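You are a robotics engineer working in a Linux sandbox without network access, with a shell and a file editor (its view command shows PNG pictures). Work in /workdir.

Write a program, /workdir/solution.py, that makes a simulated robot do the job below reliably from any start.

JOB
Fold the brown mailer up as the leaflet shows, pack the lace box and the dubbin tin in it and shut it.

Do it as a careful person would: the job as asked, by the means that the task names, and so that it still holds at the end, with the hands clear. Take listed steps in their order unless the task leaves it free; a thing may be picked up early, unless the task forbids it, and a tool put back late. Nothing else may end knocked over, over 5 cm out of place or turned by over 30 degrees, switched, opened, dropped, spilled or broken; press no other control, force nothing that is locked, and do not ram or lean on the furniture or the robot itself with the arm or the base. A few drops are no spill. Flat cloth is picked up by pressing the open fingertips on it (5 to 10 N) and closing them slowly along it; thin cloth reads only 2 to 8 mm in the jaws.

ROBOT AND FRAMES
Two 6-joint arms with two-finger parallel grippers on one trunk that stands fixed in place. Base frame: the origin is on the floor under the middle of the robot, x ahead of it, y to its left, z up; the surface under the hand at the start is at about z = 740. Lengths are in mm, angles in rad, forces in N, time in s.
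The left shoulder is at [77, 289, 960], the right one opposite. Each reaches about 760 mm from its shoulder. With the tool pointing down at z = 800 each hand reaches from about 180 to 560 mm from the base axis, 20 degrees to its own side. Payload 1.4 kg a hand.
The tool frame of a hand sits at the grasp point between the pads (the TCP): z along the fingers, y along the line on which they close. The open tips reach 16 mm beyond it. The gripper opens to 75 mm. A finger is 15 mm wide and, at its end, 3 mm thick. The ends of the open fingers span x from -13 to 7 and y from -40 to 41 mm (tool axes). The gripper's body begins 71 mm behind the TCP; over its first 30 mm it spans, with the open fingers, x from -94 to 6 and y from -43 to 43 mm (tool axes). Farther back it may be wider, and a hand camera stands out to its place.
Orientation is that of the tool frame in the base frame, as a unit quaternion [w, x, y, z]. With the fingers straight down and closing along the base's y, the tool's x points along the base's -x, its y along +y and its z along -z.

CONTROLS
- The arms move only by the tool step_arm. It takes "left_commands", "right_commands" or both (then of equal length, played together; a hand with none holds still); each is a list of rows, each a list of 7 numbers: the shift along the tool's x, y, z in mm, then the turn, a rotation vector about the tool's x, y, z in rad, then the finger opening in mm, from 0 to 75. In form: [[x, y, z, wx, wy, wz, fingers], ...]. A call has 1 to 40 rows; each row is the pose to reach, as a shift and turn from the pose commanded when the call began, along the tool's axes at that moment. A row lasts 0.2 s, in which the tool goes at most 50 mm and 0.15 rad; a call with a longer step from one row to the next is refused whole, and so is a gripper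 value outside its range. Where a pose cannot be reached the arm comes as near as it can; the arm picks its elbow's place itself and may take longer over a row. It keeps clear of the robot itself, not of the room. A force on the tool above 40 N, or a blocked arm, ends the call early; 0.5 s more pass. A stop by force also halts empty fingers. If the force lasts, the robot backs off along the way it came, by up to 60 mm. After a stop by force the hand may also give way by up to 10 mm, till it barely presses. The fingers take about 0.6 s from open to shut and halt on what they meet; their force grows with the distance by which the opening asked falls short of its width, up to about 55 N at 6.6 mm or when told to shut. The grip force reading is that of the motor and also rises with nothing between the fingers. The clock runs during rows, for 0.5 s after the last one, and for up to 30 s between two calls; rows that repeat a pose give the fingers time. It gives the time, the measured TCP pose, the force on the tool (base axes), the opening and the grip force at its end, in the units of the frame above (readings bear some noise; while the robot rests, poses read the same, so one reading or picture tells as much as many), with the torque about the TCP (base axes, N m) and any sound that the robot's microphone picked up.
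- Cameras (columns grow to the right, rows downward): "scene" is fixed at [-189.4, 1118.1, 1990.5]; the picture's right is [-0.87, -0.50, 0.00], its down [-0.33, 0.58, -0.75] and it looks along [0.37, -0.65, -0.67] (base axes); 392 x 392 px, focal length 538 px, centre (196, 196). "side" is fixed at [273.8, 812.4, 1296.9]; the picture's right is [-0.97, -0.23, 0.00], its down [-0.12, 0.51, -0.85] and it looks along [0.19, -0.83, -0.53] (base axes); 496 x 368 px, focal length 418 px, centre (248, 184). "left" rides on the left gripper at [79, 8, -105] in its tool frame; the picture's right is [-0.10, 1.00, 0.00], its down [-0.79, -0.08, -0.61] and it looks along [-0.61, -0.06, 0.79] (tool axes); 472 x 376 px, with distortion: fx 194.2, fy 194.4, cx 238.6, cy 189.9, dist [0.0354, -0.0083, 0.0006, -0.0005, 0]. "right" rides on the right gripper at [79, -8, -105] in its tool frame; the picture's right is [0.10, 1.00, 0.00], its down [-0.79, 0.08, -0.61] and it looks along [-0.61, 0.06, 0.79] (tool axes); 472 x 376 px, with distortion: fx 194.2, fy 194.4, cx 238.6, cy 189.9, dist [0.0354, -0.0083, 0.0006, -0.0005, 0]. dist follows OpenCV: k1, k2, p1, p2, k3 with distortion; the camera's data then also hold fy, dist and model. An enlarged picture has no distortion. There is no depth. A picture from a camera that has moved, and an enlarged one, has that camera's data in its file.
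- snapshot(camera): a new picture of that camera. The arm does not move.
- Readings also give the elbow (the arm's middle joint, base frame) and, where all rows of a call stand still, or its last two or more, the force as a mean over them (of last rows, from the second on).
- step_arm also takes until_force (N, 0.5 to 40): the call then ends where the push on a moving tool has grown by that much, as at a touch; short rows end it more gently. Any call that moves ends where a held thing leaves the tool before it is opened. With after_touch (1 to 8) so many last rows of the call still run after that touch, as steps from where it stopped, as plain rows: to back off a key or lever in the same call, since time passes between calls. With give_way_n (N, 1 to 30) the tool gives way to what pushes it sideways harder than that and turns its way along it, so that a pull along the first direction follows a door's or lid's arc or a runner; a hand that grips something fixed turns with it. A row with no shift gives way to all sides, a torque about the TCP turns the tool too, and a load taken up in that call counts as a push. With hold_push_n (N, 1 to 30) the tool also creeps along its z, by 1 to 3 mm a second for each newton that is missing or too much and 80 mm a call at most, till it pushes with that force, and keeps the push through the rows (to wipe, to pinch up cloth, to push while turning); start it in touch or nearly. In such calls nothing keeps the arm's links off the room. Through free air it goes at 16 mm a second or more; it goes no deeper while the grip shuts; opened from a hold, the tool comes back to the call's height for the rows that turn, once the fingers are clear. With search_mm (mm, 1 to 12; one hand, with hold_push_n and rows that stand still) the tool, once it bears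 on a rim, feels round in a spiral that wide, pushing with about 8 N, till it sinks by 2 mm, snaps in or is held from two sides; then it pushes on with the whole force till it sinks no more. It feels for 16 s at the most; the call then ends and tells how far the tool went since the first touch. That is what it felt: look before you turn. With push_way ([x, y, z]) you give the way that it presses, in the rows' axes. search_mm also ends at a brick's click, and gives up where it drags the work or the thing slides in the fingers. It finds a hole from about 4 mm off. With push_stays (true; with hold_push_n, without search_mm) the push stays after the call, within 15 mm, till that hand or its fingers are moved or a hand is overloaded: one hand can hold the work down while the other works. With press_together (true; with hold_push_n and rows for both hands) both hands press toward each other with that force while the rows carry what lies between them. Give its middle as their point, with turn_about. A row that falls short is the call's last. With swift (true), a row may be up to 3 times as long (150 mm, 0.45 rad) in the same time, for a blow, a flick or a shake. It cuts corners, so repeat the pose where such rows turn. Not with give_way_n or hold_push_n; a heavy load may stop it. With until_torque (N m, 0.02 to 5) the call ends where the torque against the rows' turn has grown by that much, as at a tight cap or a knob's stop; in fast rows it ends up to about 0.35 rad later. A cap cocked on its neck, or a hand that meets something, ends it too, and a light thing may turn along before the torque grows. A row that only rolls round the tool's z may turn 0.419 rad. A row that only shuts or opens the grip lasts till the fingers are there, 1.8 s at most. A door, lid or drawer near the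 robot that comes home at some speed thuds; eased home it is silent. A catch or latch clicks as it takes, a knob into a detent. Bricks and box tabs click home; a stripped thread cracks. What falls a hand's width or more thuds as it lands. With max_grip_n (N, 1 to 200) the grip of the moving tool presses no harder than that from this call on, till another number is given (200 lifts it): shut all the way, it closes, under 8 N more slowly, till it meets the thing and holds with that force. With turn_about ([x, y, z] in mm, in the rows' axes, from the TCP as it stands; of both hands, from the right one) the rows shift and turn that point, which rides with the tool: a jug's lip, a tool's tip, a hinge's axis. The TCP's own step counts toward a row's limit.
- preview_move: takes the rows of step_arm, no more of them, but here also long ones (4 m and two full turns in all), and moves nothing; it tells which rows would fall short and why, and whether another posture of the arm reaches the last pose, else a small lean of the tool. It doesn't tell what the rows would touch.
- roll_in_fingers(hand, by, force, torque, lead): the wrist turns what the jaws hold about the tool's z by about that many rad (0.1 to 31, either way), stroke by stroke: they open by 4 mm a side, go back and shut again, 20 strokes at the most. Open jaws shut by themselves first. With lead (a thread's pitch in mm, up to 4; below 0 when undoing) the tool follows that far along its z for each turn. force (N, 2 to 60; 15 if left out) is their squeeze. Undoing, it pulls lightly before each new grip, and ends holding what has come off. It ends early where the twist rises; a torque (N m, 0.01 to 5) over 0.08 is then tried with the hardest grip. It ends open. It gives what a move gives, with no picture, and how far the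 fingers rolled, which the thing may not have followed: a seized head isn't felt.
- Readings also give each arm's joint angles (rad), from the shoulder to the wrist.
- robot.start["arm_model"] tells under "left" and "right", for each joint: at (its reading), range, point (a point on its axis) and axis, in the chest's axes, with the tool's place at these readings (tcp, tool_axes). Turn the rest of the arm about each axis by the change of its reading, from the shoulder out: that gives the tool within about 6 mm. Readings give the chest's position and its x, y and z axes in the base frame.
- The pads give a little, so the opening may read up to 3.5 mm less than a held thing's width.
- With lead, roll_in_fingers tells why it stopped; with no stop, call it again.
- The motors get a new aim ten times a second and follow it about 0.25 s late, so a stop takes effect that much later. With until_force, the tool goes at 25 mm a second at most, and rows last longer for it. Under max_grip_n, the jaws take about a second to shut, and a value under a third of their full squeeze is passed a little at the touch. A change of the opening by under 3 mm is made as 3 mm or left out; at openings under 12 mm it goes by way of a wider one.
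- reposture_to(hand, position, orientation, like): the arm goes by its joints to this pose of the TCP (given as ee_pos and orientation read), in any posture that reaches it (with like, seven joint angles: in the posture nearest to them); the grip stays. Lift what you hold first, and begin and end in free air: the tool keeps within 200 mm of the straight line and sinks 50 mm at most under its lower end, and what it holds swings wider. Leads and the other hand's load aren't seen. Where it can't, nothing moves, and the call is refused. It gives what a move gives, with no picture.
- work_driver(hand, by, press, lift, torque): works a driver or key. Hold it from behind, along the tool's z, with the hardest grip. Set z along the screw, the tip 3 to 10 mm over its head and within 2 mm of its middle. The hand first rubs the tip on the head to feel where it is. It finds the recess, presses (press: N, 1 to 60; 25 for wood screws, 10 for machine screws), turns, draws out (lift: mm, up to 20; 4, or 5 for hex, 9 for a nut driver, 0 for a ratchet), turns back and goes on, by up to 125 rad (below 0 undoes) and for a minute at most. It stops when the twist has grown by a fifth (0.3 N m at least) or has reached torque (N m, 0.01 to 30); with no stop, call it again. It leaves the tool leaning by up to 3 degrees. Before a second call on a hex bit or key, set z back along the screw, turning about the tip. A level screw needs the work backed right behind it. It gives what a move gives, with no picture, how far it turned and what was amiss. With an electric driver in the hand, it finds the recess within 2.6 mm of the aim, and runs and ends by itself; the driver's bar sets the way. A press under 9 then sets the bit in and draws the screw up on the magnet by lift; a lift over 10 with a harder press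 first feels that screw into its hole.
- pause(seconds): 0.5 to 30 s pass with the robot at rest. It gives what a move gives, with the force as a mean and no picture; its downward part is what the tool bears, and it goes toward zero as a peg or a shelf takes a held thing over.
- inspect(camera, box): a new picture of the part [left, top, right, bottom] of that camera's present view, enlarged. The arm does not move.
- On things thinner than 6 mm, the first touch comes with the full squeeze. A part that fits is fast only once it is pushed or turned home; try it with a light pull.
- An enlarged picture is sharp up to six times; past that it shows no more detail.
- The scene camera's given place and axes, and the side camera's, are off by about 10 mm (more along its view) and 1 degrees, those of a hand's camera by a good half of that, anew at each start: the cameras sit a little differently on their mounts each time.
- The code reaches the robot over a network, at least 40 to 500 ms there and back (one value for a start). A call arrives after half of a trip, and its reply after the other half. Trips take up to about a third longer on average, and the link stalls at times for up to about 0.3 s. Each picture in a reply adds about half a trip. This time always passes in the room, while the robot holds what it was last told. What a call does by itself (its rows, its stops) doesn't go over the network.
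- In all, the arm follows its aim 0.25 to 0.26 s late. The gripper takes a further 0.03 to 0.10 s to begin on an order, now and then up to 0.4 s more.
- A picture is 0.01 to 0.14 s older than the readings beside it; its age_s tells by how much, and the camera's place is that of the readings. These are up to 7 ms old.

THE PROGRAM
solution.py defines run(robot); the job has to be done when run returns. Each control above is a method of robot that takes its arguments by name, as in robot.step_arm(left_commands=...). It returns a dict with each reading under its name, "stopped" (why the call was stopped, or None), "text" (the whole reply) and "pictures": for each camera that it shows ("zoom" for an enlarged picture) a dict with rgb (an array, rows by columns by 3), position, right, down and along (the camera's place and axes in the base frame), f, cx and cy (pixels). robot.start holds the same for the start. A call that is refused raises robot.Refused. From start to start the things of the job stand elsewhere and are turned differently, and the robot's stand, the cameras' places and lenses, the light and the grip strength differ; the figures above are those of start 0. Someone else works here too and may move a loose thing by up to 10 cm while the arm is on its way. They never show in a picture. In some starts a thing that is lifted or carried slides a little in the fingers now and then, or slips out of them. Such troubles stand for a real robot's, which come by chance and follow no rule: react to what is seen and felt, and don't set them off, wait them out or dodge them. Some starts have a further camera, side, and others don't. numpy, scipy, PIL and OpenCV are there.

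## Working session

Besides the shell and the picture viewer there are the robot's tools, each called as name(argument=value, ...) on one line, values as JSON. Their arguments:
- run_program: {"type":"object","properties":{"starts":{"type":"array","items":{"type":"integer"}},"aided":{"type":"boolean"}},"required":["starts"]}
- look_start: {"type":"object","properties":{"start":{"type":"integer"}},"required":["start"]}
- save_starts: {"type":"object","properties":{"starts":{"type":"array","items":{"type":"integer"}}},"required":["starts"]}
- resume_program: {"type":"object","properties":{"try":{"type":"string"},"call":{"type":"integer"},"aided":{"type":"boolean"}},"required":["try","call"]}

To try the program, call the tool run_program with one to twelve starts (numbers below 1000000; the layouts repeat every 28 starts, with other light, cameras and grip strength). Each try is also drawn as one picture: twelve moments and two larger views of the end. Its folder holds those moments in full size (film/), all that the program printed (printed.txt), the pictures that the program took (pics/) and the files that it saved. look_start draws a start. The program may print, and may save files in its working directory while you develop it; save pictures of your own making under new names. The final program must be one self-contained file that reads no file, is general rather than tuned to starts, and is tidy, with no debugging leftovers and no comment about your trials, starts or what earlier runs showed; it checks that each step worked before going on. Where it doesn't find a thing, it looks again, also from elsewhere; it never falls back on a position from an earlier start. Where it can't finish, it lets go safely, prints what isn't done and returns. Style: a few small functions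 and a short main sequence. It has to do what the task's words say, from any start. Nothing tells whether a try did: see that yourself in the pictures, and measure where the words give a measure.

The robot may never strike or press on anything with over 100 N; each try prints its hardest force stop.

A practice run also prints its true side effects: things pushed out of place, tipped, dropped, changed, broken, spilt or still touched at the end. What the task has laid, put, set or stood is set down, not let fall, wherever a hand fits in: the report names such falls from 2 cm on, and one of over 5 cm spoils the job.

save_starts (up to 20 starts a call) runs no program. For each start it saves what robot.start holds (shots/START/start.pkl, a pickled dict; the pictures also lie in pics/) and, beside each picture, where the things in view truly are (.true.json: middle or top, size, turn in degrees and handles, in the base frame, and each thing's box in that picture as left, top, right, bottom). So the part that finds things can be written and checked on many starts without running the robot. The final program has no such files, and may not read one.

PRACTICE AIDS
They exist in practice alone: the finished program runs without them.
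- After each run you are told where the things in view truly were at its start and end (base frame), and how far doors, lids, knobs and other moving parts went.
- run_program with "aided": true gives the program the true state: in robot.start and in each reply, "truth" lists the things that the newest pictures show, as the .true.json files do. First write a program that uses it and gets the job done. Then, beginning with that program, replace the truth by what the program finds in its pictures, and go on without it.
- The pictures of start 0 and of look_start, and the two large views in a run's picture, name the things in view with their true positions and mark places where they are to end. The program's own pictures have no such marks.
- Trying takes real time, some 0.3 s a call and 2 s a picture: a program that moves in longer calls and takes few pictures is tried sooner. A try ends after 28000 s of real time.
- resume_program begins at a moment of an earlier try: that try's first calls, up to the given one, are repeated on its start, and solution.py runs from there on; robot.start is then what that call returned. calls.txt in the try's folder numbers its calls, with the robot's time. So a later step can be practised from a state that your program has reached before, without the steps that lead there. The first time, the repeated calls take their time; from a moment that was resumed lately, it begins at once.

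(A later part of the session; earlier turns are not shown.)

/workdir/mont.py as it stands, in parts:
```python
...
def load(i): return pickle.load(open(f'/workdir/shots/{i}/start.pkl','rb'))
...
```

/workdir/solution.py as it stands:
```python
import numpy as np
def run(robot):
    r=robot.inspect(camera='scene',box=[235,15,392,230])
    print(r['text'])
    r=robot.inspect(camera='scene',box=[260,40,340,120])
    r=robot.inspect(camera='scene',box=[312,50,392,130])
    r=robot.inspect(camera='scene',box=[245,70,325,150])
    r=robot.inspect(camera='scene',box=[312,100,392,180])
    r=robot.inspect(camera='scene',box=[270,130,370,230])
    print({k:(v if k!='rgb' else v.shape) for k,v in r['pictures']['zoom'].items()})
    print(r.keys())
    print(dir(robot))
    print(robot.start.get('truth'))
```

View /workdir/v/a.png

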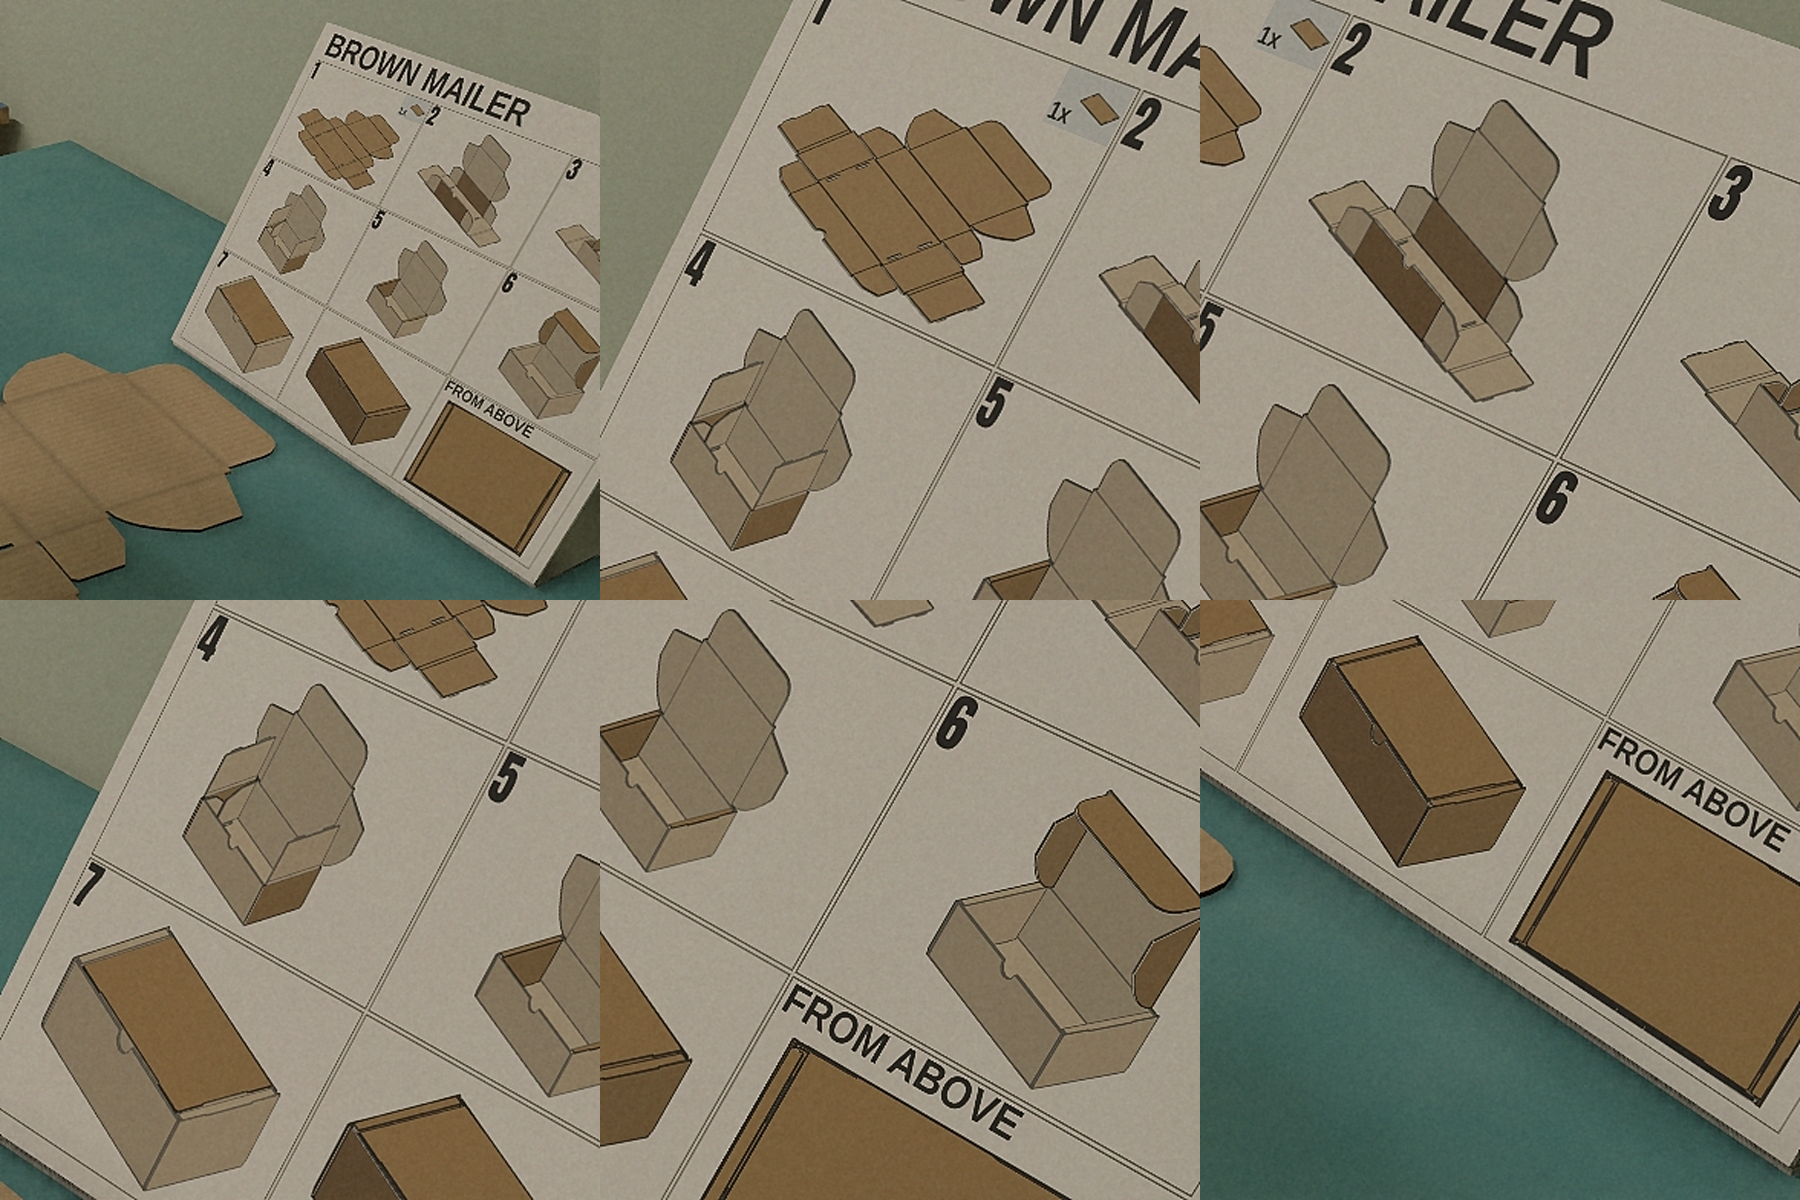

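```bash
cd /workdir; python3 -c "import numpy,scipy,cv2,PIL;print(numpy.__version__,scipy.__version__,cv2.__version__)"; python3 -c "import matplotlib" ; which gcc g++ cc; cat > geo.py <<'E'
import json,glob,numpy as np,collections
def truth(i):
    T={}
    for f in glob.glob(f'/workdir/shots/{i}/pics/*.true.json'):
        for t in json.load(open(f))['things']: T[t['name']]=t
    return T
def pose(i):
    T=truth(i); m=T['brown mailer']
    a=np.array(T['brown mailer left inner wall']['centre'][:2]) if 'brown mailer left inner wall' in T else None
    b=np.array(T['brown mailer right inner wall']['centre'][:2]) if 'brown mailer right inner wall' in T else None
    yaw=np.radians(m['yaw'])
    if a is not None and b is not None: yaw=np.arctan2(*(b-a)[::-1])
    return np.array(m['centre'][:2]),yaw
if __name__=='__main__':
  D=collections.defaultdict(lambda:collections.defaultdict(list))
  for i in range(28):
    T=truth(i); c,yaw=pose(i)
    R=np.array([[np.cos(yaw),-np.sin(yaw)],[np.sin(yaw),np.cos(yaw)]])
    for n,t in T.items():
        if 'mailer' not in n: continue
        for k in('centre','pivot','top','handles','axis'):
            if k in t:
                v=np.array(t[k]).reshape(-1)[:2]
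                D[n][k].append(R.T@(v-(0 if k=='axis' else c)))
  for n in D: print(n[13:].ljust(18),{k:(np.round(np.mean(v,0),1).tolist()) for k,v in D[n].items()},len(D[n]['centre']), np.round(np.std(D[n]['centre'],0),1) if len(D[n]['centre']) else '')
E
python3 geo.py 2>/dev/null
```

```text
2.3.5 1.16.1 4.12.0
                   {'centre': [0.0, 0.0]} 28 [0. 0.]
inside             {'top': [-0.1, 3.9]} 0 
left front ear     {'centre': [-121.1, -89.3], 'pivot': [-94.9, -91.5], 'handles': [-141.8, -85.5], 'axis': [-0.0, 1.0]} 26 [0.5 0.6]
left wall top      {'centre': [-164.9, -0.1], 'pivot': [-161.4, -0.2], 'axis': [-0.0, 1.0]} 21 [0.4 0.7]
left outer wall    {'centre': [-130.2, -0.2], 'pivot': [-98.4, -0.1], 'axis': [-0.0, 1.0]} 25 [0.4 0.7]
left inner wall    {'centre': [-199.3, -0.4], 'pivot': [-168.1, -0.3], 'handles': [-222.5, -0.2], 'axis': [-0.0, 1.0]} 23 [0.4 0.6]
front wall         {'centre': [0.0, -90.2], 'pivot': [0.0, -59.1], 'axis': [-1.0, -0.0]} 25 [0.5 0.4]
left back ear      {'centre': [-121.4, 88.9], 'pivot': [-95.3, 91.0], 'handles': [-142.1, 84.9], 'axis': [-0.0, 1.0]} 21 [0.6 0.6]
back wall          {'centre': [-0.2, 90.7], 'pivot': [-0.2, 58.9], 'axis': [1.0, 0.0]} 25 [0.5 0.5]
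right front ear    {'centre': [121.1, -89.0], 'pivot': [95.0, -91.2], 'handles': [142.0, -85.2], 'axis': [0.0, -1.0]} 20 [0.5 0.6]
right inner wall   {'centre': [199.1, 0.1], 'pivot': [168.1, -0.1], 'handles': [222.3, 0.1], 'axis': [0.0, -1.0]} 17 [0.4 0.7]
left lid wing      {'centre': [-110.8, 179.8], 'pivot': [-87.6, 177.5], 'handles': [-133.7, 191.7], 'axis': [-0.0, 1.0]} 12 [1.  0.5]
right outer wall   {'centre': [130.0, 0.3], 'pivot': [98.2, 0.2], 'axis': [0.0, -1.0]} 22 [0.4 0.7]
right wall top     {'centre': [164.9, 0.2], 'pivot': [161.1, 0.3], 'axis': [0.0, -1.0]} 20 [0.4 0.8]
lid                {'centre': [-0.4, 179.2], 'pivot': [-0.3, 122.0], 'axis': [1.0, 0.0]} 14 [0.8 0.4]
right back ear     {'centre': [121.0, 89.3], 'pivot': [94.8, 91.2], 'handles': [141.8, 85.4], 'axis': [0.0, -1.0]} 20 [0.4 0.7]
tuck flap          {'centre': [-0.1, 264.8], 'pivot': [-0.0, 236.4], 'handles': [-0.1, 284.7], 'axis': [1.0, 0.0]} 8 [1.5 0.4]
right lid wing     {'centre': [110.5, 180.0], 'pivot': [87.0, 177.8], 'handles': [132.8, 192.2], 'axis': [0.0, -1.0]} 14 [0.8 0.7]Traceback (most recent call last):
  File "<string>", line 1, in <module>
    import matplotlib
ModuleNotFoundError: No module named 'matplotlib'
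which: no gcc in (/usr/local/sbin:/usr/local/bin:/usr/sbin:/usr/bin:/sbin:/bin)
which: no g++ in (/usr/local/sbin:/usr/local/bin:/usr/sbin:/usr/bin:/sbin:/bin)
which: no cc in (/usr/local/sbin:/usr/local/bin:/usr/sbin:/usr/bin:/sbin:/bin)
```

View /workdir/runs/003_start2/film.png

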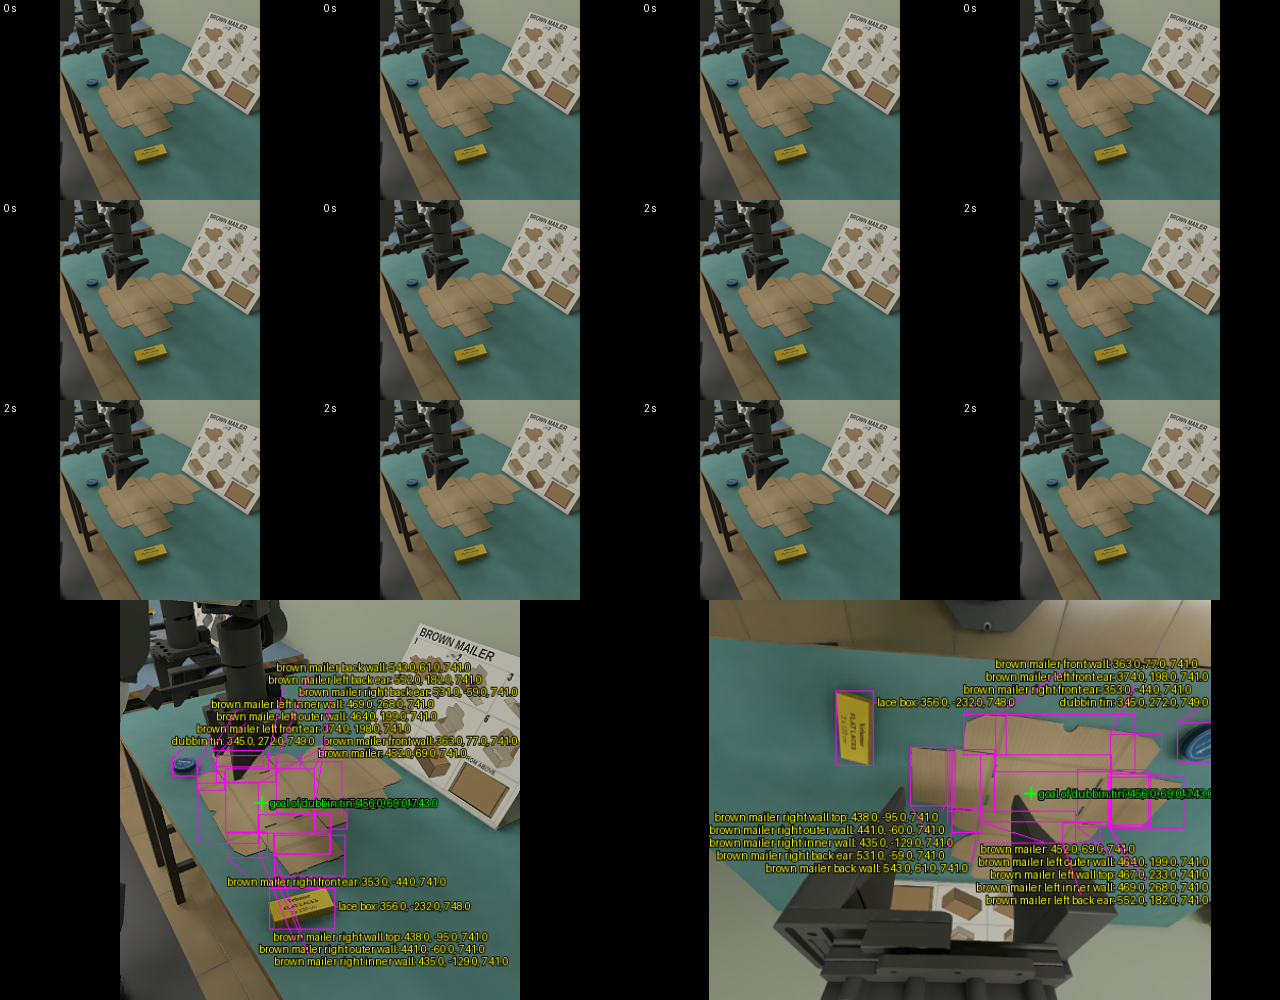

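```bash
cd /workdir; mkdir -p dev; cat > dev/base.py <<'E'
import numpy as np, cv2, pickle
from scipy.spatial.transform import Rotation as Rot
np.set_printoptions(precision=1, suppress=True, linewidth=200)
def pose(p, R):
    T = np.eye(4); T[:3, :3] = R; T[:3, 3] = p; return T
def rot(v): return Rot.from_rotvec(v).as_matrix()
def rotvec(R): return Rot.from_matrix(R).as_rotvec()
def rx(d): return rot([np.radians(d), 0, 0])
def ry(d): return rot([0, np.radians(d), 0])
def rz(d): return rot([0, 0, np.radians(d)])
DOWN = np.diag([-1., 1, -1])
inv = np.linalg.inv
def read_pose(r, h):
    q = r[h + '_orientation']
    return pose(r[h + '_ee_pos'], Rot.from_quat([q[1], q[2], q[3], q[0]]).as_matrix())
def between(A, B, t):
    return pose(A[:3, 3] + t * (B[:3, 3] - A[:3, 3]), A[:3, :3] @ rot(t * rotvec(A[:3, :3].T @ B[:3, :3])))
class Bot:
    def __init__(s, robot):
        s.robot = robot; s.r = robot.start; s.log = []
        s.cmd = {h: read_pose(s.r, h) for h in ('left', 'right')}
        s.gap = {h: s.r[h + '_finger_gap'] for h in ('left', 'right')}
    def now(s, h): return read_pose(s.r, h)
    def note(s, r, tag=''):
        if 'left_ee_pos' in r: s.r = r
        s.log.append(dict(tag=tag, r=r, last={k: v for k, v in s.r.items() if k != 'pictures'}, cmd={h: s.cmd[h].copy() for h in s.cmd}))
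        return r
    def rows(s, h, path, gap, step, turn):
        out = []; A = s.cmd[h]
        for B in path:
            n = max(1, int(np.ceil(max(np.linalg.norm(B[:3, 3] - A[:3, 3]) / step, np.linalg.norm(rotvec(A[:3, :3].T @ B[:3, :3])) / turn))))
            out += [between(A, B, (k + 1) / n) for k in range(n)]; A = B
        return out
    def go(s, left=None, right=None, gl=None, gr=None, step=40, turn=.13, hold=0, **kw):
        P = {}
        for h, p, g in (('left', left, gl), ('right', right, gr)):
            if g is not None: s.gap[h] = g
            if p is None and g is None: continue
            if p is None: p = s.cmd[h]
            P[h] = s.rows(h, p if isinstance(p, list) else [p], g, step, turn)
        n = max(map(len, P.values())) + hold
        for h in P: P[h] += [P[h][-1]] * (n - len(P[h]))
        for k in range(0, n, 40):
            a = {}
            for h in P:
                I = inv(s.cmd[h])
                a[h + '_commands'] = [[*map(float, (I @ T)[:3, 3]), *map(float, rotvec((I @ T)[:3, :3])), float(s.gap[h])] for T in P[h][k:k + 40]]
            r = s.robot.step_arm(**a, **kw)
            for h in P: s.cmd[h] = read_pose(r, h) if r['stopped'] else P[h][k:k + 40][-1]
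            s.note(r, 'go')
            if r['stopped']: print('STOP', r['stopped']); break
        return r
    def snap(s, cam):
        return s.note(s.robot.snapshot(camera=cam), 'snap')['pictures'][cam]
    def save(s): pickle.dump(s.log, open('log.pkl', 'wb'))
    def show(s, tag=''):
        o = []
        for h in s.cmd:
            T = s.now(h); C = s.cmd[h]
            o.append(f"{h[0]} p{T[:3,3]} e{T[:3,3]-C[:3,3]} w{np.degrees(rotvec(T[:3,:3]@C[:3,:3].T))} F{np.array(s.r[h+'_contact_force'])} g{s.r[h+'_finger_gap']}")
        print(tag, f"t={s.r['time']}", ' | '.join(o))
E
cat > dev/e1.py <<'E'
def run(robot):
    b=Bot(robot)
    r=b.go(left=pose([330,150,930],DOWN),right=pose([330,-250,930],DOWN)); print(r['text']); print(r.keys(), r['pictures'].keys()); b.show()
    r=robot.preview_move(left_commands=[[0,0,20,0,0,0,50],[-400,0,0,0,0,0,50]]); print(r)
    r=robot.snapshot(camera='left'); print(r['text'],r.keys())
    import time
    for p,R in [([400,50,900],DOWN),([450,-20,950],ry(15)@DOWN),([350,0,850],rz(-30)@DOWN),([350,100,850],rz(60)@DOWN),([450,200,900],rx(-30)@DOWN),([380,-30,800],DOWN),([500,100,850],ry(-30)@DOWN),([330,150,930],DOWN)]:
        b.go(left=pose(p,R),right=pose([330,-400,930],DOWN)); b.show(); b.snap('left')
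        b.note(robot.pause(seconds=1)); b.show(' pause')
    b.go(left=pose([330,400,930],DOWN),gl=0)
    for p,R in [([400,-50,900],DOWN),([450,20,950],ry(15)@DOWN),([350,0,850],rz(30)@DOWN),([350,-100,850],rz(-60)@DOWN),([450,-200,900],rx(30)@DOWN),([380,30,800],DOWN),([500,-100,850],ry(-30)@DOWN),([330,-150,930],DOWN)]:
        b.go(right=pose(p,R),gr=0); b.show(); b.snap('right')
    b.save()
E
cat dev/base.py dev/e1.py > solution.py
```

```text
(no output)
```

run_program(starts=[0])

```text
start 0: the program ran to its end; ended at 49 s after 44 calls; force stops 0; side effects: none; picture: runs/004_start0/film.png
truly, at the start (base frame, mm): brown mailer middle [411.0, -49.0, 741.0], turned -98.0 degrees; lace box middle [647.0, -268.0, 748.0], turned -96.0 degrees; brown mailer inside top [415.0, -50.0, 743.0], turned -98.0 degrees; dubbin tin middle [428.0, 370.0, 749.0], turned 167.0 degrees; brown mailer left front ear middle [340.0, 84.0, 741.0], turned to -0.0 degrees (shut 90.0, open 0.0); brown mailer left wall top middle [435.0, 114.0, 741.0], turned to 0.0 degrees (shut 90.0, open 0.0); brown mailer left outer wall middle [430.0, 80.0, 741.0], turned to -0.0 degrees (shut 90.0, open 0.0); brown mailer left inner wall middle [440.0, 148.0, 741.0], turned to 0.0 degrees (shut 90.0, open 0.0); brown mailer front wall middle [322.0, -36.0, 741.0], turned to 0.0 degrees (shut 90.0, open 0.0); brown mailer left back ear middle [517.0, 58.0, 741.0], turned to 0.0 degrees (shut 90.0, open 0.0); brown mailer back wall middle [501.0, -62.0, 741.0], turned to -0.0 degrees (shut 90.0, open 0.0); brown mailer right front ear middle [305.0, -156.0, 741.0], turned to -0.0 degrees (shut 90.0, open 0.0); brown mailer right inner wall middle [382.0,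 -246.0, 741.0], turned to 0.0 degrees (shut 90.0, open 0.0); brown mailer left lid wing middle [605.0, 34.0, 741.0], turned to 0.0 degrees (shut 90.0, open 0.0); brown mailer right outer wall middle [392.0, -178.0, 741.0], turned to -0.0 degrees (shut 90.0, open 0.0); brown mailer right wall top middle [387.0, -212.0, 741.0], turned to 0.0 degrees (shut 90.0, open 0.0)
truly, at the end (base frame, mm): brown mailer middle [414.0, -50.0, 742.0], turned -99.0 degrees; lace box middle [647.0, -268.0, 748.0], turned -96.0 degrees; brown mailer inside top [418.0, -51.0, 743.0], turned -99.0 degrees; dubbin tin middle [428.0, 370.0, 749.0], turned 167.0 degrees; brown mailer right front ear middle [308.0, -157.0, 742.0], turned to 0.0 degrees (shut 90.0, open 0.0); brown mailer right wall top middle [389.0, -213.0, 742.0], turned to 0.0 degrees (shut 90.0, open 0.0); brown mailer right inner wall middle [384.0, -247.0, 742.0], turned to 0.0 degrees (shut 90.0, open 0.0); brown mailer right outer wall middle [395.0, -179.0, 742.0], turned to 0.1 degrees (shut 90.0, open 0.0); brown mailer front wall middle [325.0, -37.0, 742.0], turned to 0.0 degrees (shut 90.0, open 0.0); brown mailer right back ear middle [484.0, -183.0, 742.0], turned to 0.0 degrees (shut 90.0, open 0.0); brown mailer back wall middle [503.0, -64.0, 742.0], turned to -0.0 degrees (shut 90.0, open 0.0); brown mailer right lid wing middle [576.0, -186.0, 742.0], turned to 0.0 degrees (shut 90.0, open 0.0); brown mailer left front ear middle [344.0, 83.0, 742.0], turned to 0.0 degrees (shut 90.0, open 0.0); brown mailer left outer wall middle [433.0, 78.0, 742.0], turned to 0.2 degrees (shut 90.0, open 0.0); brown mailer lid middle [591.0, -77.0, 742.0], turned to -0.0 degrees (shut 90.0, open 0.0); brown mailer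 left inner wall middle [443.0, 147.0, 742.0], turned to -0.0 degrees (shut 90.0, open 0.0)
truly, parts that move: brown mailer left front ear turns from 90 (shut) to 0 (open) degrees: -0 at the start, -0 to -0 on the way, 0 at the end; brown mailer left wall top turns from 90 (shut) to 0 (open) degrees: 0 at the start, 0 to 0.2 on the way, 0.1 at the end; brown mailer left outer wall turns from 90 (shut) to 0 (open) degrees: -0 at the start, -0 to 0.2 on the way, 0.2 at the end; brown mailer left inner wall turns from 90 (shut) to 0 (open) degrees: 0 at the start, 0 to 0 on the way, -0 at the end; brown mailer front wall turns from 90 (shut) to 0 (open) degrees: 0 at the start, 0 to 0 on the way, 0 at the end; brown mailer left back ear turns from 90 (shut) to 0 (open) degrees: 0 at the start, 0 to 0 on the way, 0 at the end; brown mailer back wall turns from 90 (shut) to 0 (open) degrees: -0 at the start, -0 to -0 on the way, -0 at the end; brown mailer right front ear turns from 90 (shut) to 0 (open) degrees: -0 at the start, -0 to -0 on the way, 0 at the end
0.3  931. ] e[ 1.4 -0.3  1. ] w[-0.3 -0.1 -0.2] F[-0.1  0.3 -0.7] g75.0
 pause t=23.7 l p[374.4  38.7 762.4] e[ -5.6  68.7 -37.6] w[  3.4 -12.2  -1.3] F[ 0.7  8.4 27.4] g73.9 | r p[ 331.4 -400.4  931. ] e[ 1.4 -0.4  1. ] w[-0.3  0.  -0.2] F[0.4 0.3 0.5] g75.0
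 t=25.3 l p[479.2 155.4 821.1] e[-20.8  55.4 -28.9] w[ -0.  -11.3   0.1] F[ 0.9  0.  -1.9] g75.0 | r p[ 331.4 -400.2  931. ] e[ 1.4 -0.2  1. ] w[-0.3  0.  -0.2] F[-0.4  0.8  0.1] g75.0
 pause t=27.0 l p[479.4 156.  820.6] e[-20.6  56.  -29.4] w[ -0.1 -11.3   0.2] F[ 0.4 -0.2  0.2] g75.0 | r p[ 331.4 -400.2  931. ] e[ 1.4 -0.2  1. ] w[-0.3  0.  -0.2] F[-1.  -0.7 -0.3] g75.0
 t=28.5 l p[298.  204.9 867.3] e[-32.   54.9 -62.7] w[  0.2 -11.9  -0.1] F[-0.1  0.3 -0.7] g75.0 | r p[ 331.4 -400.2  931. ] e[ 1.4 -0.2  1. ] w[-0.3  0.  -0.2] F[-0.6  0.7  0.6] g75.0
 pause t=30.2 l p[297.7 205.  867.3] e[-32.3  55.  -62.7] w[  0.2 -11.7   0. ] F[-0.5  0.8  0.3] g75.0 | r p[ 331.4 -400.3  930.9] e[ 1.4 -0.3  0.9] w[-0.3  0.  -0.2] F[-0.1  0.3  0.5] g75.0
 t=34.6 l p[294.4 453.4 866.8] e[-35.6  53.4 -63.2] w[  0.6 -11.6   0.2] F[-1.1  0.3  0.3] g0.0 | r p[398.4 -47.3 899.9] e[-1.6  2.7 -0.1] w[0.3 0.2 0.3] F[-2.3 -0.9 -1. ] g0.0
 t=35.6 l p[294.4 453.5 866.8] e[-35.6  53.5 -63.2] w[  0.6 -11.6   0.2] F[-1.5 -1.  -0.9] g0.0 | r p[410.8 -34.4 910.5] e[-39.2 -54.4 -39.5] w[ -0.1 -12.3   0.2] F[-2.6 -2.  -0.9] g0.0
 t=37.2 l p[294.5 453.4 866.9] e[-35.5  53.4 -63.1] w[  0.6 -11.6   0.2] F[-1.9 -0.3  0.6] g0.0 | r p[332.8 -54.3 792.6] e[-17.2 -54.3 -57.4] w[  0.2 -11.5  -0.4] F[-0.1  1.2 -0.6] g0.0
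 t=40.5 l p[294.6 453.4 866.9] e[-35.4  53.4 -63.1] w[  0.6 -11.6   0.2] F[-1.5  0.1 -0.9] g0.0 | r p[ 333.  -154.8  791.9] e[-17.  -54.8 -58.1] w[ -0.4 -11.5   0.5] F[0.  1.6 0.8] g0.0
 t=43.0 l p[294.7 453.5 866.9] e[-35.3  53.5 -63.1] w[  0.6 -11.6   0.2] F[-0.6 -0.7  0. ] g0.0 | r p[ 420.4 -256.4  861.9] e[-29.6 -56.4 -38.1] w[ -0.2 -11.6  -0.4] F[-1.2  0.4  0.1] g0.0
 t=45.1 l p[294.7 453.5 866.9] e[-35.3  53.5 -63.1] w[  0.6 -11.6   0.2] F[ 0.1 -0.9 -0.2] g0.0 | r p[373.2 -37.8 758. ] e[ -6.8 -67.8 -42. ] w[ -2.6 -12.2   1.5] F[-0.4 -5.3 20.1] g0.0
 t=46.8 l p[294.7 453.5 866.9] e[-35.3  53.5 -63.1] w[  0.6 -11.6   0.2] F[-0.3 -0.6  0.2] g0.0 | r p[ 478.2 -152.9  822.3] e[-21.8 -52.9 -27.7] w[  0.2 -11.5  -0.4] F[ 2.2  0.2 -0.2] g0.0
 t=48.5 l p[294.7 453.5 866.9] e[-35.3  53.5 -63.1] w[  0.6 -11.6   0.2] F[-0.4 -1.4  0. ] g0.0 | r p[ 297.6 -203.4  867.7] e[-32.4 -53.4 -62.3] w[ -0.1 -12.2   0.3] F[-0.3  1.  -0.2] g0.0
```

```bash
cd /workdir; d=$(ls -d runs/* | tail -1); ls $d $d/pics | head -70 | tr '\n' ' '; head -c 3000 $d/printed.txt
```

```text
runs/004_start0: calls.txt film film.png log.pkl pics printed.txt solution.py  runs/004_start0/pics: 000_left.json 000_left.png 000_right.json 000_right.png 000_scene.json 000_scene.png 000_side.json 000_side.png 003_left.json 003_left.png 005_left.json 005_left.png 009_left.json 009_left.png 012_left.json 012_left.png 016_left.json 016_left.png 020_left.json 020_left.png 023_left.json 023_left.png 027_left.json 027_left.png 030_left.json 030_left.png 035_right.json 035_right.png 038_right.json 038_right.png 040_right.json 040_right.png 042_right.json 042_right.png 045_right.json 045_right.png 047_right.json 047_right.png 050_right.json 050_right.png 052_right.json 052_right.png time: 2.2
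left_ee_pos: [330.4, 149.6, 931.8]
left_orientation: [-0.003, -0.002, 1.0, 0.0]
left_contact_force: [-0.3, 0.1, 1.4]
left_wrist_torque: [0.0, -0.01, 0.01]
left_finger_gap: 75.0
left_grip_force: 0.1
left_joint angles: [0.445, 0.309, 0.0, 1.66, 1.176, 1.569, 0.449]
left_elbow: [151.0, 257.1, 1210.9]
right_ee_pos: [328.0, -250.1, 930.1]
right_orientation: [-0.003, -0.004, 1.0, 0.002]
right_contact_force: [-2.1, -0.4, -0.6]
right_wrist_torque: [-0.01, -0.01, 0.01]
right_finger_gap: 75.0
right_grip_force: 0.0
right_joint angles: [0.157, 0.19, 0.0, 1.819, 1.14, 1.567, 0.148]
right_elbow: [128.9, -289.0, 1219.1]
left joints allow a turn about the tool's z of: [2.618, -1.571]
right joints allow a turn about the tool's z of: [1.92, -2.269]
chest position: [-0.1, -0.1, 960.0]
chest axes: [[1.0, 0.0, 0.0], [0.0, 1.0, 0.0], [0.0, 0.0, 1.0]]
dict_keys(['stopped', 'text', 'time', 'left_ee_pos', 'left_orientation', 'left_contact_force', 'left_wrist_torque', 'left_finger_gap', 'left_grip_force', 'left_joint angles', 'left_elbow', 'right_ee_pos', 'right_orientation', 'right_contact_force', 'right_wrist_torque', 'right_finger_gap', 'right_grip_force', 'right_joint angles', 'right_elbow', "left joints allow a turn about the tool's z of", "right joints allow a turn about the tool's z of", 'chest position', 'chest axes', 'pictures']) dict_keys([])
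 t=2.2 l p[330.4 149.6 931.8] e[ 0.4 -0.4  1.8] w[0.  0.3 0.2] F[-0.3  0.1  1.4] g75.0 | r p[ 328.  -250.1  930.1] e[-2.  -0.1  0.1] w[0.2 0.3 0.5] F[-2.1 -0.4 -0.6] g75.0
{'stopped': None, 'text': 'left hand would fall short: row 2 (row 2: joint 4 at its end (1 is at the shoulder); short by 250.0 mm and 0.0 rad; no clear posture reaches the last pose from here)', 'left hand would fall short': 'row 2 (row 2: joint 4 at its end (1 is at the shoulder); short by 250.0 mm and 0.0 rad; no clear posture reaches the last pose from here)', 'pictures': {}}
taken dict_keys(['stopped', 'text', 'taken', 'pictures'])
 t=3.7 l p[398.7  50.5 898.9] e[-1.3  0.5 -1.1] w[-0.2  0.1 -0.3] F[-2.   1.7 -0.8] g75.0 | r p[ 331.4 -400.3  931.1] e[ 1.4 -0.3  1.1] w[-0.3 -0.1 -0.2] F[-0.6  0.5  0.1] g75.0
 pause t=5.4 l p[398.9  50.3 899. ] e[-1.1  0.3 -1. ] w[-0.3  0.1 -0.3] F[-1.5 -0.2  0.6] g75.0 | r p[ 331.4 -400.4  931.1] e[ 1.4 -0.4  1.1] w[-0.3 -0.1 -0.2] F[-1.4 -0.2 -0.3] g75.0
 t=6.2 l p[412.   34.9 909.3] e[-38.   54.9 -40.7] w[ -0.1 -11.9  -0.1] F[-1.2  1.6 -0.5] g75.0 | r p[ 331.4 -400.3  931.1] e[ 1.4 -0.3  1.1] w[-0.3 -0.1 -0.2] F[-0.7 -0.4 -0.8] g75.0
 pause t=7.9 l p[412.4  34.5 909.6] e[-37.6  54.5 -40.4] w[ -0.2 -12.   -0.1] F[-2.   0.5 -0.5] g75.0 | r p[ 331.4 -400.3  931.1] e[ 1.4 -0.3  1.1] w[-0.3 -0.1 -0.2] F[-0.4 -0.5  0.1] g75.0
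 t=9.4 l p[332.5  52.4 792.8] e[-17.5  52.4 -57.2] w[ -0.2 -11.1   0.3] F[ 0.8  0.  -1. ] g75.0 | r p[ 331.4 -400.3  931.1] e[ 1.4 -0.3  1.1] w[-0.3 -0.1 -0.2] F[-1.  -1.3 -0.6] g75.0
 pause t=11.1 l p[332.   52.9 792.3] e[-18.   52.9 -57.7] w[ -0.2 -11.1   0.3] F[ 1.3 -0.6 -1. ] g75.0 | r p[
```

```bash
cd /workdir; cat > dev/kin.py <<'E'
SIDE = {'left': 1, 'right': -1}
Q_LO = np.array([-2.58, -1.535, .035, -1.535, .035, -2.059])
Q_HI = np.array([3.02, 2.059, 3.054, 1.535, 3.106, 2.059])
def joints(r, h): return np.delete(np.array(r[h + '_joint angles'], float), 2)
def shift(x, y, z): return pose([x, y, z], np.eye(3))
def turn(R): return pose([0, 0, 0], R)
def links(h, q):
    s = SIDE[h]; out = []
    T = shift(60, 300 * s, 960) @ turn(rot([0, 0, -s * q[0]])); out.append(T)
    T = T @ shift(20, 0, 0) @ turn(rot([0, q[1], 0])); out.append(T)
    T = T @ shift(0, 0, 264) @ turn(rot([0, q[2], 0])); out.append(T)
    T = T @ shift(-60, 0, 245) @ turn(rot([0, q[3], 0])); out.append(T)
    T = T @ shift(0, 0, 74) @ turn(rot([-s * (q[4] - np.pi / 2), 0, 0])); out.append(T)
    T = T @ turn(rot([0, 0, -s * q[5]])); out.append(T)
    return out + [T @ shift(44, 0, 166.6)]
def fk(h, q): return links(h, q)[-1]
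def ik(h, T):
    s = SIDE[h]; R = T[:3, :3]
    w = T[:3, 3] - R @ [44, 0, 166.6] - [60, 300 * s, 960]
    az = np.arctan2(w[1], w[0]); Z = rot([0, 0, -az]); w = Z @ w; z = Z @ R[:, 2]
    b = np.arctan2(z[0], z[2]) % (2 * np.pi); yaw = np.arcsin(np.clip(z[1], -1, 1))
    r, u = w[0] - 74 * np.sin(b) - 20, w[2] - 74 * np.cos(b)
    L = np.hypot(60, 245); c = (r * r + u * u - 264 ** 2 - L * L) / (2 * 264 * L)
    e = np.arccos(np.clip(c, -1, 1))
    q2 = np.arctan2(r, u) - np.arctan2(L * np.sin(e), 264 + L * np.cos(e)); q3 = e + np.arctan2(60, 245)
    M = (rot([0, b, 0]) @ rot([-yaw, 0, 0])).T @ Z @ R
    q = np.array([-s * az, q2, q3, b - q2 - q3, np.pi / 2 + s * yaw, -s * np.arctan2(M[1, 0], M[0, 0])])
    return q, min((q - Q_LO).min(), (Q_HI - q).min(), e - .3 if c < 1 else .7 - c)
E
cat > t.py <<'E'
exec(open('dev/base.py').read()); exec(open('dev/kin.py').read())
L=pickle.load(open('runs/004_start0/log.pkl','rb'))
np.set_printoptions(precision=3)
for e in L[::4]:
    r=e['last']
    for h in SIDE:
        q=joints(r,h); T=fk(h,q); M=read_pose(r,h)
        print(h,(T-M)[:3,3].round(1),np.degrees(rotvec(T[:3,:3].T@M[:3,:3])).round(1),np.abs(ik(h,M)[0]-q).max().round(3),ik(h,M)[1].round(2))
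ims=[e['r']['pictures'] for e in L if e['tag']=='snap']
ims=[list(p.values())[0]['rgb'][:,:,::-1] for p in ims]
cv2.imwrite('v/a.png',np.vstack([np.hstack(ims[k:k+4]) for k in range(0,16,4)]))
E
python3 t.py
```

```text
left [ 0.1 -0.1 -0.4] [-0.   0.1  0. ] 0.004 0.36
right [-0.6 -0.4 -0.7] [-0.1 -0.1  0.1] 0.003 0.39
left [ 0.3 -0.3  0.2] [-0.1  0.1  0.1] 0.001 0.01
right [ 0.3 -0.2  0.1] [0.1 0.1 0.1] 0.002 0.39
left [ 0.1  0.1 -0.3] [-0.  0.  0.] 0.002 0.94
right [ 0.3 -0.2  0.1] [0.1 0.1 0.1] 0.002 0.39
left [-0.  -0.1 -0.2] [ 0.1 -0.   0. ] 0.002 0.63
right [ 0.2 -0.2  0.2] [0.1 0.1 0.1] 0.002 0.39
left [-0.7  0.  -0.7] [ 0.  -0.1 -0.1] 0.001 0.93
right [ 0.3 -0.2  0.2] [0.1 0.1 0.1] 0.002 0.39
left [-0.1 -0.1 -0.8] [-0.  -0.1 -0. ] 0.002 0.98
right [ 0.2 -0.3 -0.3] [0.1 0.1 0.1] 0.003 0.39
left [ 0.2 -0.2 -0.3] [-0.   0.1  0. ] 0.002 0.8
right [ 0.2 -0.2 -0.2] [0.1 0.1 0.1] 0.003 0.39
left [0.2 0.5 0.2] [-0.1  0.1  0.1] 0.002 0.84
right [ 0.2 -0.4 -0.1] [ 0. -0. -0.] 0.001 0.01
left [ 0.2  0.  -0.4] [-0.1  0.  -0. ] 0.002 0.84
right [-0.2  0.1 -0.3] [-0. -0.  0.] 0.001 0.63
left [ 0.1 -0.1 -0.4] [-0.1  0.  -0. ] 0.002 0.84
right [0.6 0.2 0.2] [ 0.  -0.   0.1] 0.003 0.96
left [0.7 0.3 0.1] [-0.1  0.1 -0. ] 0.002 0.84
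right [ 0.2 -0.   0.1] [-0.   0.1  0. ] 0.001 0.8
```

View /workdir/v/a.png

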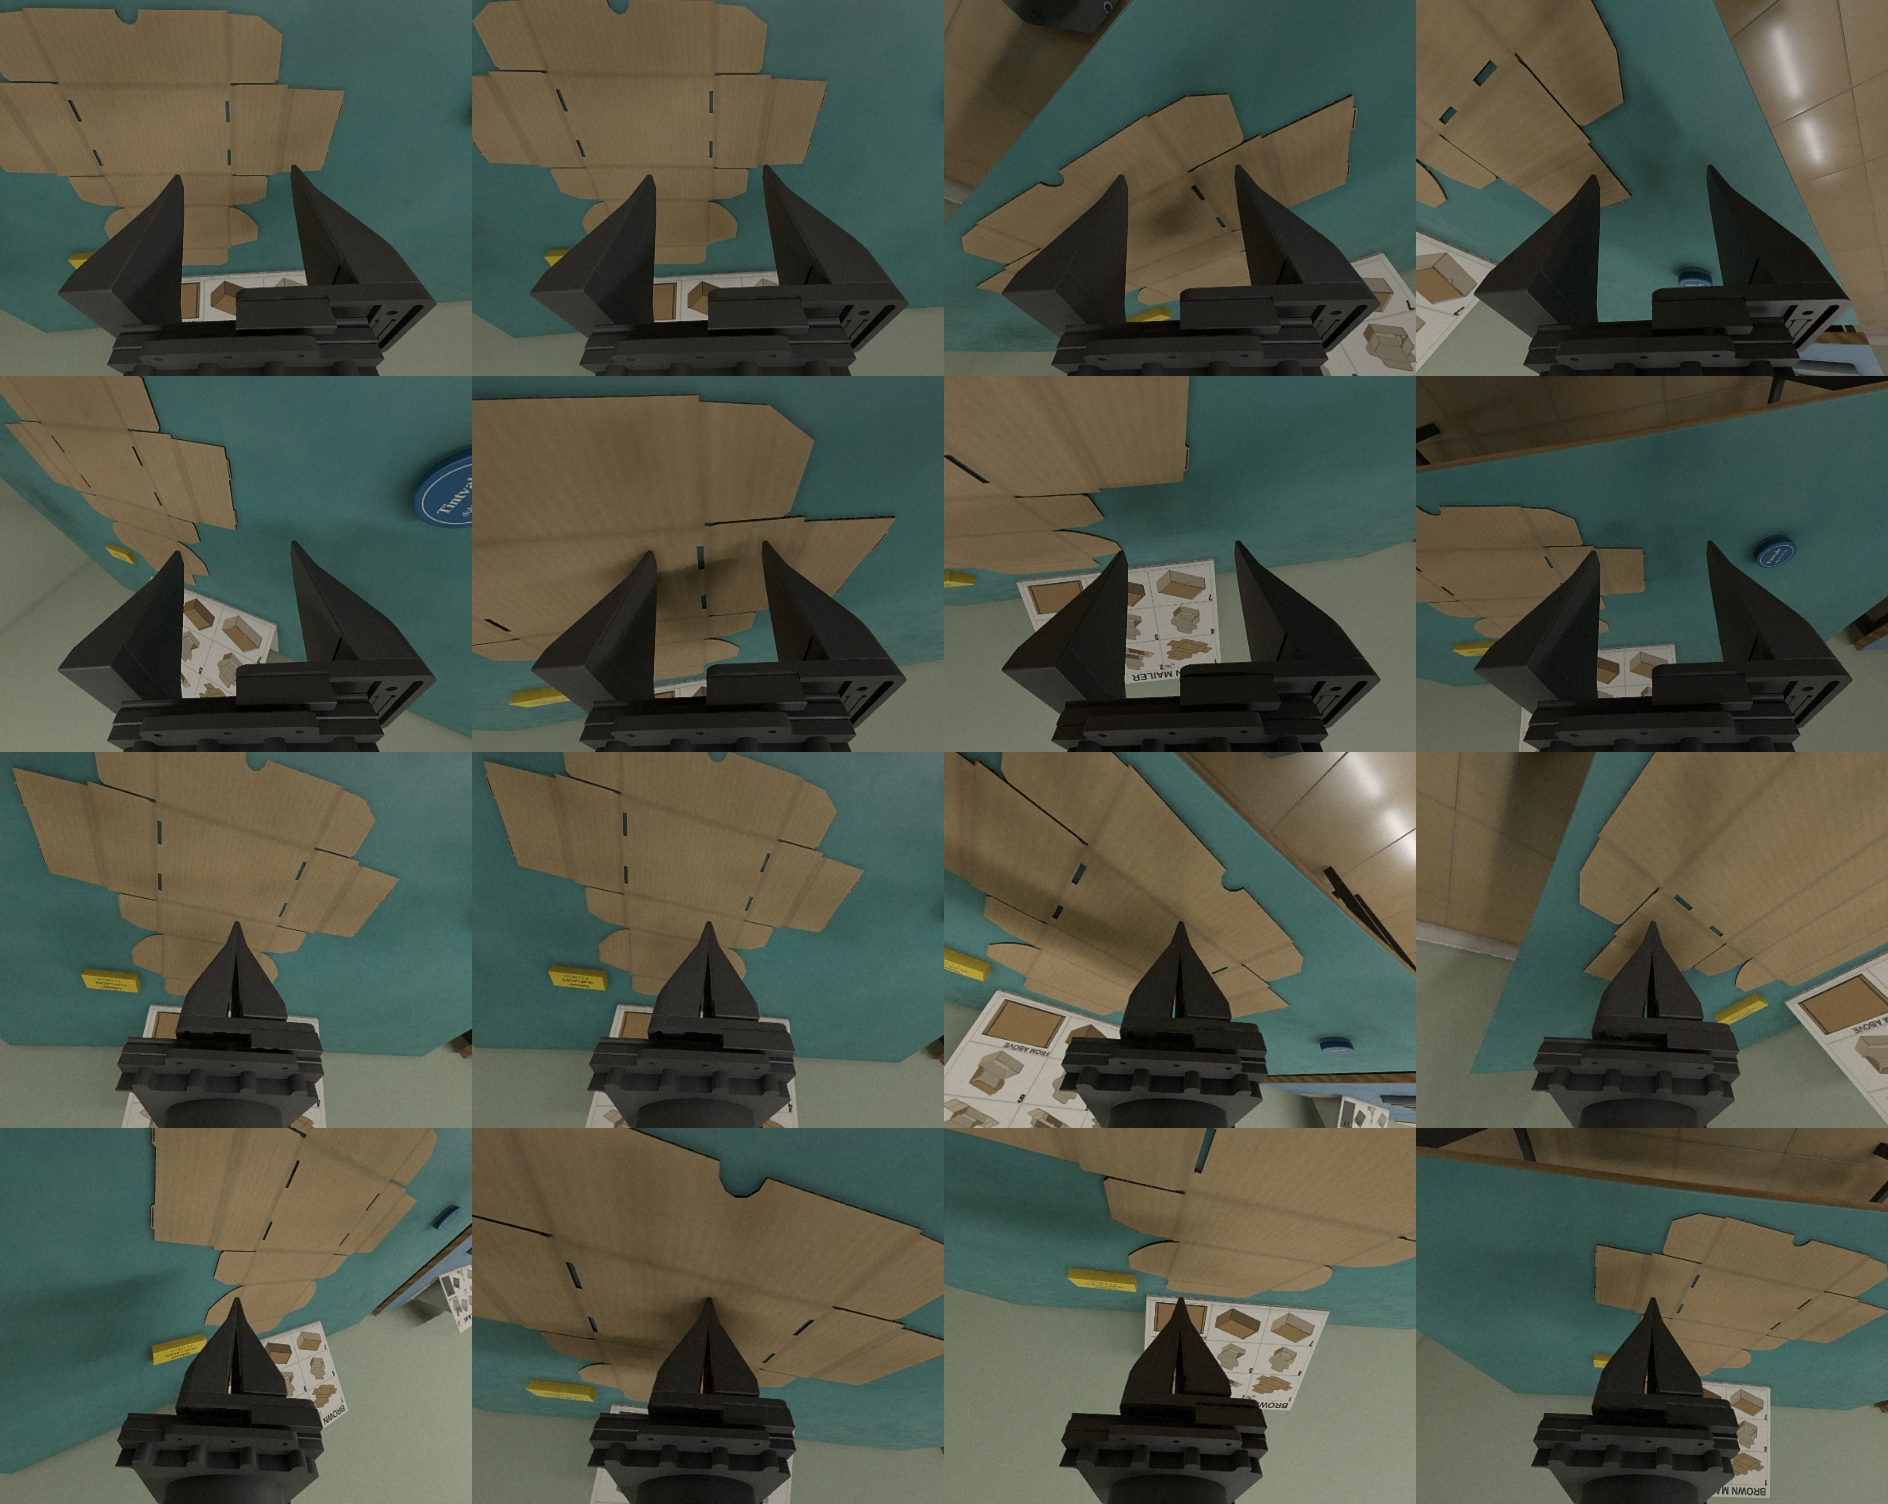

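```bash
cd /workdir; cat >> dev/kin.py <<'E'
def project(c, P):
    d = np.atleast_2d(P) - c['position']; z = d @ c['along']
    x, y = d @ c['right'] / z, d @ c['down'] / z
    if 'dist' in c:
        k = c['dist']; r = x * x + y * y; g = 1 + k[0] * r + k[1] * r * r
        x, y = x * g + 2 * k[2] * x * y + k[3] * (r + 2 * x * x), y * g + k[2] * (r + 2 * y * y) + 2 * k[3] * x * y
    return np.c_[c['f'] * x + c['cx'], c.get('fy', c['f']) * y + c['cy']]
def zoom(b, cam, P, rad, c=None):
    c = c or b.robot.start['pictures'][cam]; u = project(c, P)[0]; w = rad * c['f'] / np.linalg.norm(P - c['position'])
    H, W = c['rgb'].shape[:2]
    box = [int(np.clip(v, 0, m)) for v, m in zip([u[0] - w * W / H, u[1] - w, u[0] + w * W / H, u[1] + w], (W, H, W, H))]
    return b.note(b.robot.inspect(camera=cam, box=box), 'zoom')['pictures']['zoom']
E
cat > dev/e2.py <<'E'
def run(robot):
    b=Bot(robot); c=robot.start['pictures']['side']
    p=np.array([330,330,930.]); v=p-[0,0,-40]-c['position']; v/=np.linalg.norm(v)
    y=-v; z=np.array([0,0,-1.]); z-=y*(z@y); z/=np.linalg.norm(z); R=np.c_[np.cross(y,z),y,z]
    for a,g in [(0,0),(80,0),(80,75),(-90,75),(-90,0)]:
        T=pose(p,R@rz(a)); print(ik('left',T))
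        if ik('left',T)[1]<0: continue
        b.go(left=T,gl=g,hold=4); b.show()
        zoom(b,'side',p-R[:,2]*70,110); zoom(b,'side',p-R[:,2]*10,35)
    b.go(left=pose([250,450,1000],DOWN))
    zoom(b,'side',np.array([480,-50,740.]),200)
    for P in ([430,130,740],[340,60,740],[560,40,740],[660,0,740],[300,-30,740]): zoom(b,'side',np.array(P,float),65)
    b.save()
E
cat dev/base.py dev/kin.py dev/e2.py > solution.py
cat > last.py <<'E'
import glob,pickle,cv2,numpy as np
def last(k=-1): return sorted(glob.glob('/workdir/runs/*'))[k]
def log(d=None): return pickle.load(open((d or last())+'/log.pkl','rb'))
def grid(ims,nc,out='/workdir/v/a.png',sc=1):
    ims=[cv2.resize(i,None,fx=sc,fy=sc,interpolation=cv2.INTER_CUBIC if sc>1 else cv2.INTER_AREA) for i in ims]
    H=max(i.shape[0] for i in ims); W=max(i.shape[1] for i in ims); nr=(len(ims)+nc-1)//nc
    o=np.zeros((nr*H,nc*W,3),np.uint8)
    for k,im in enumerate(ims): o[k//nc*H:k//nc*H+im.shape[0],k%nc*W:k%nc*W+im.shape[1]]=im
    cv2.imwrite(out,o)
if __name__=='__main__':
    import sys
    d=last() if len(sys.argv)<5 else glob.glob(f'/workdir/runs/{sys.argv[4]}*')[0]
    fs=[f for f in sorted(glob.glob(d+'/pics/*.png')) if '/000_' not in f and any(k in f.split('/')[-1] for k in sys.argv[1].split(','))]
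    ims=[]
    for f in fs:
        im=cv2.imread(f); im=np.clip(im.astype(float)*1.35,0,255).astype(np.uint8); cv2.putText(im,f.split('/')[-1][:-4],(3,16),0,.55,(0,255,255),1); ims.append(im)
    grid(ims,int(sys.argv[2]),sc=float(sys.argv[3])); print(d,len(ims))
E
```

```text
(no output)
```

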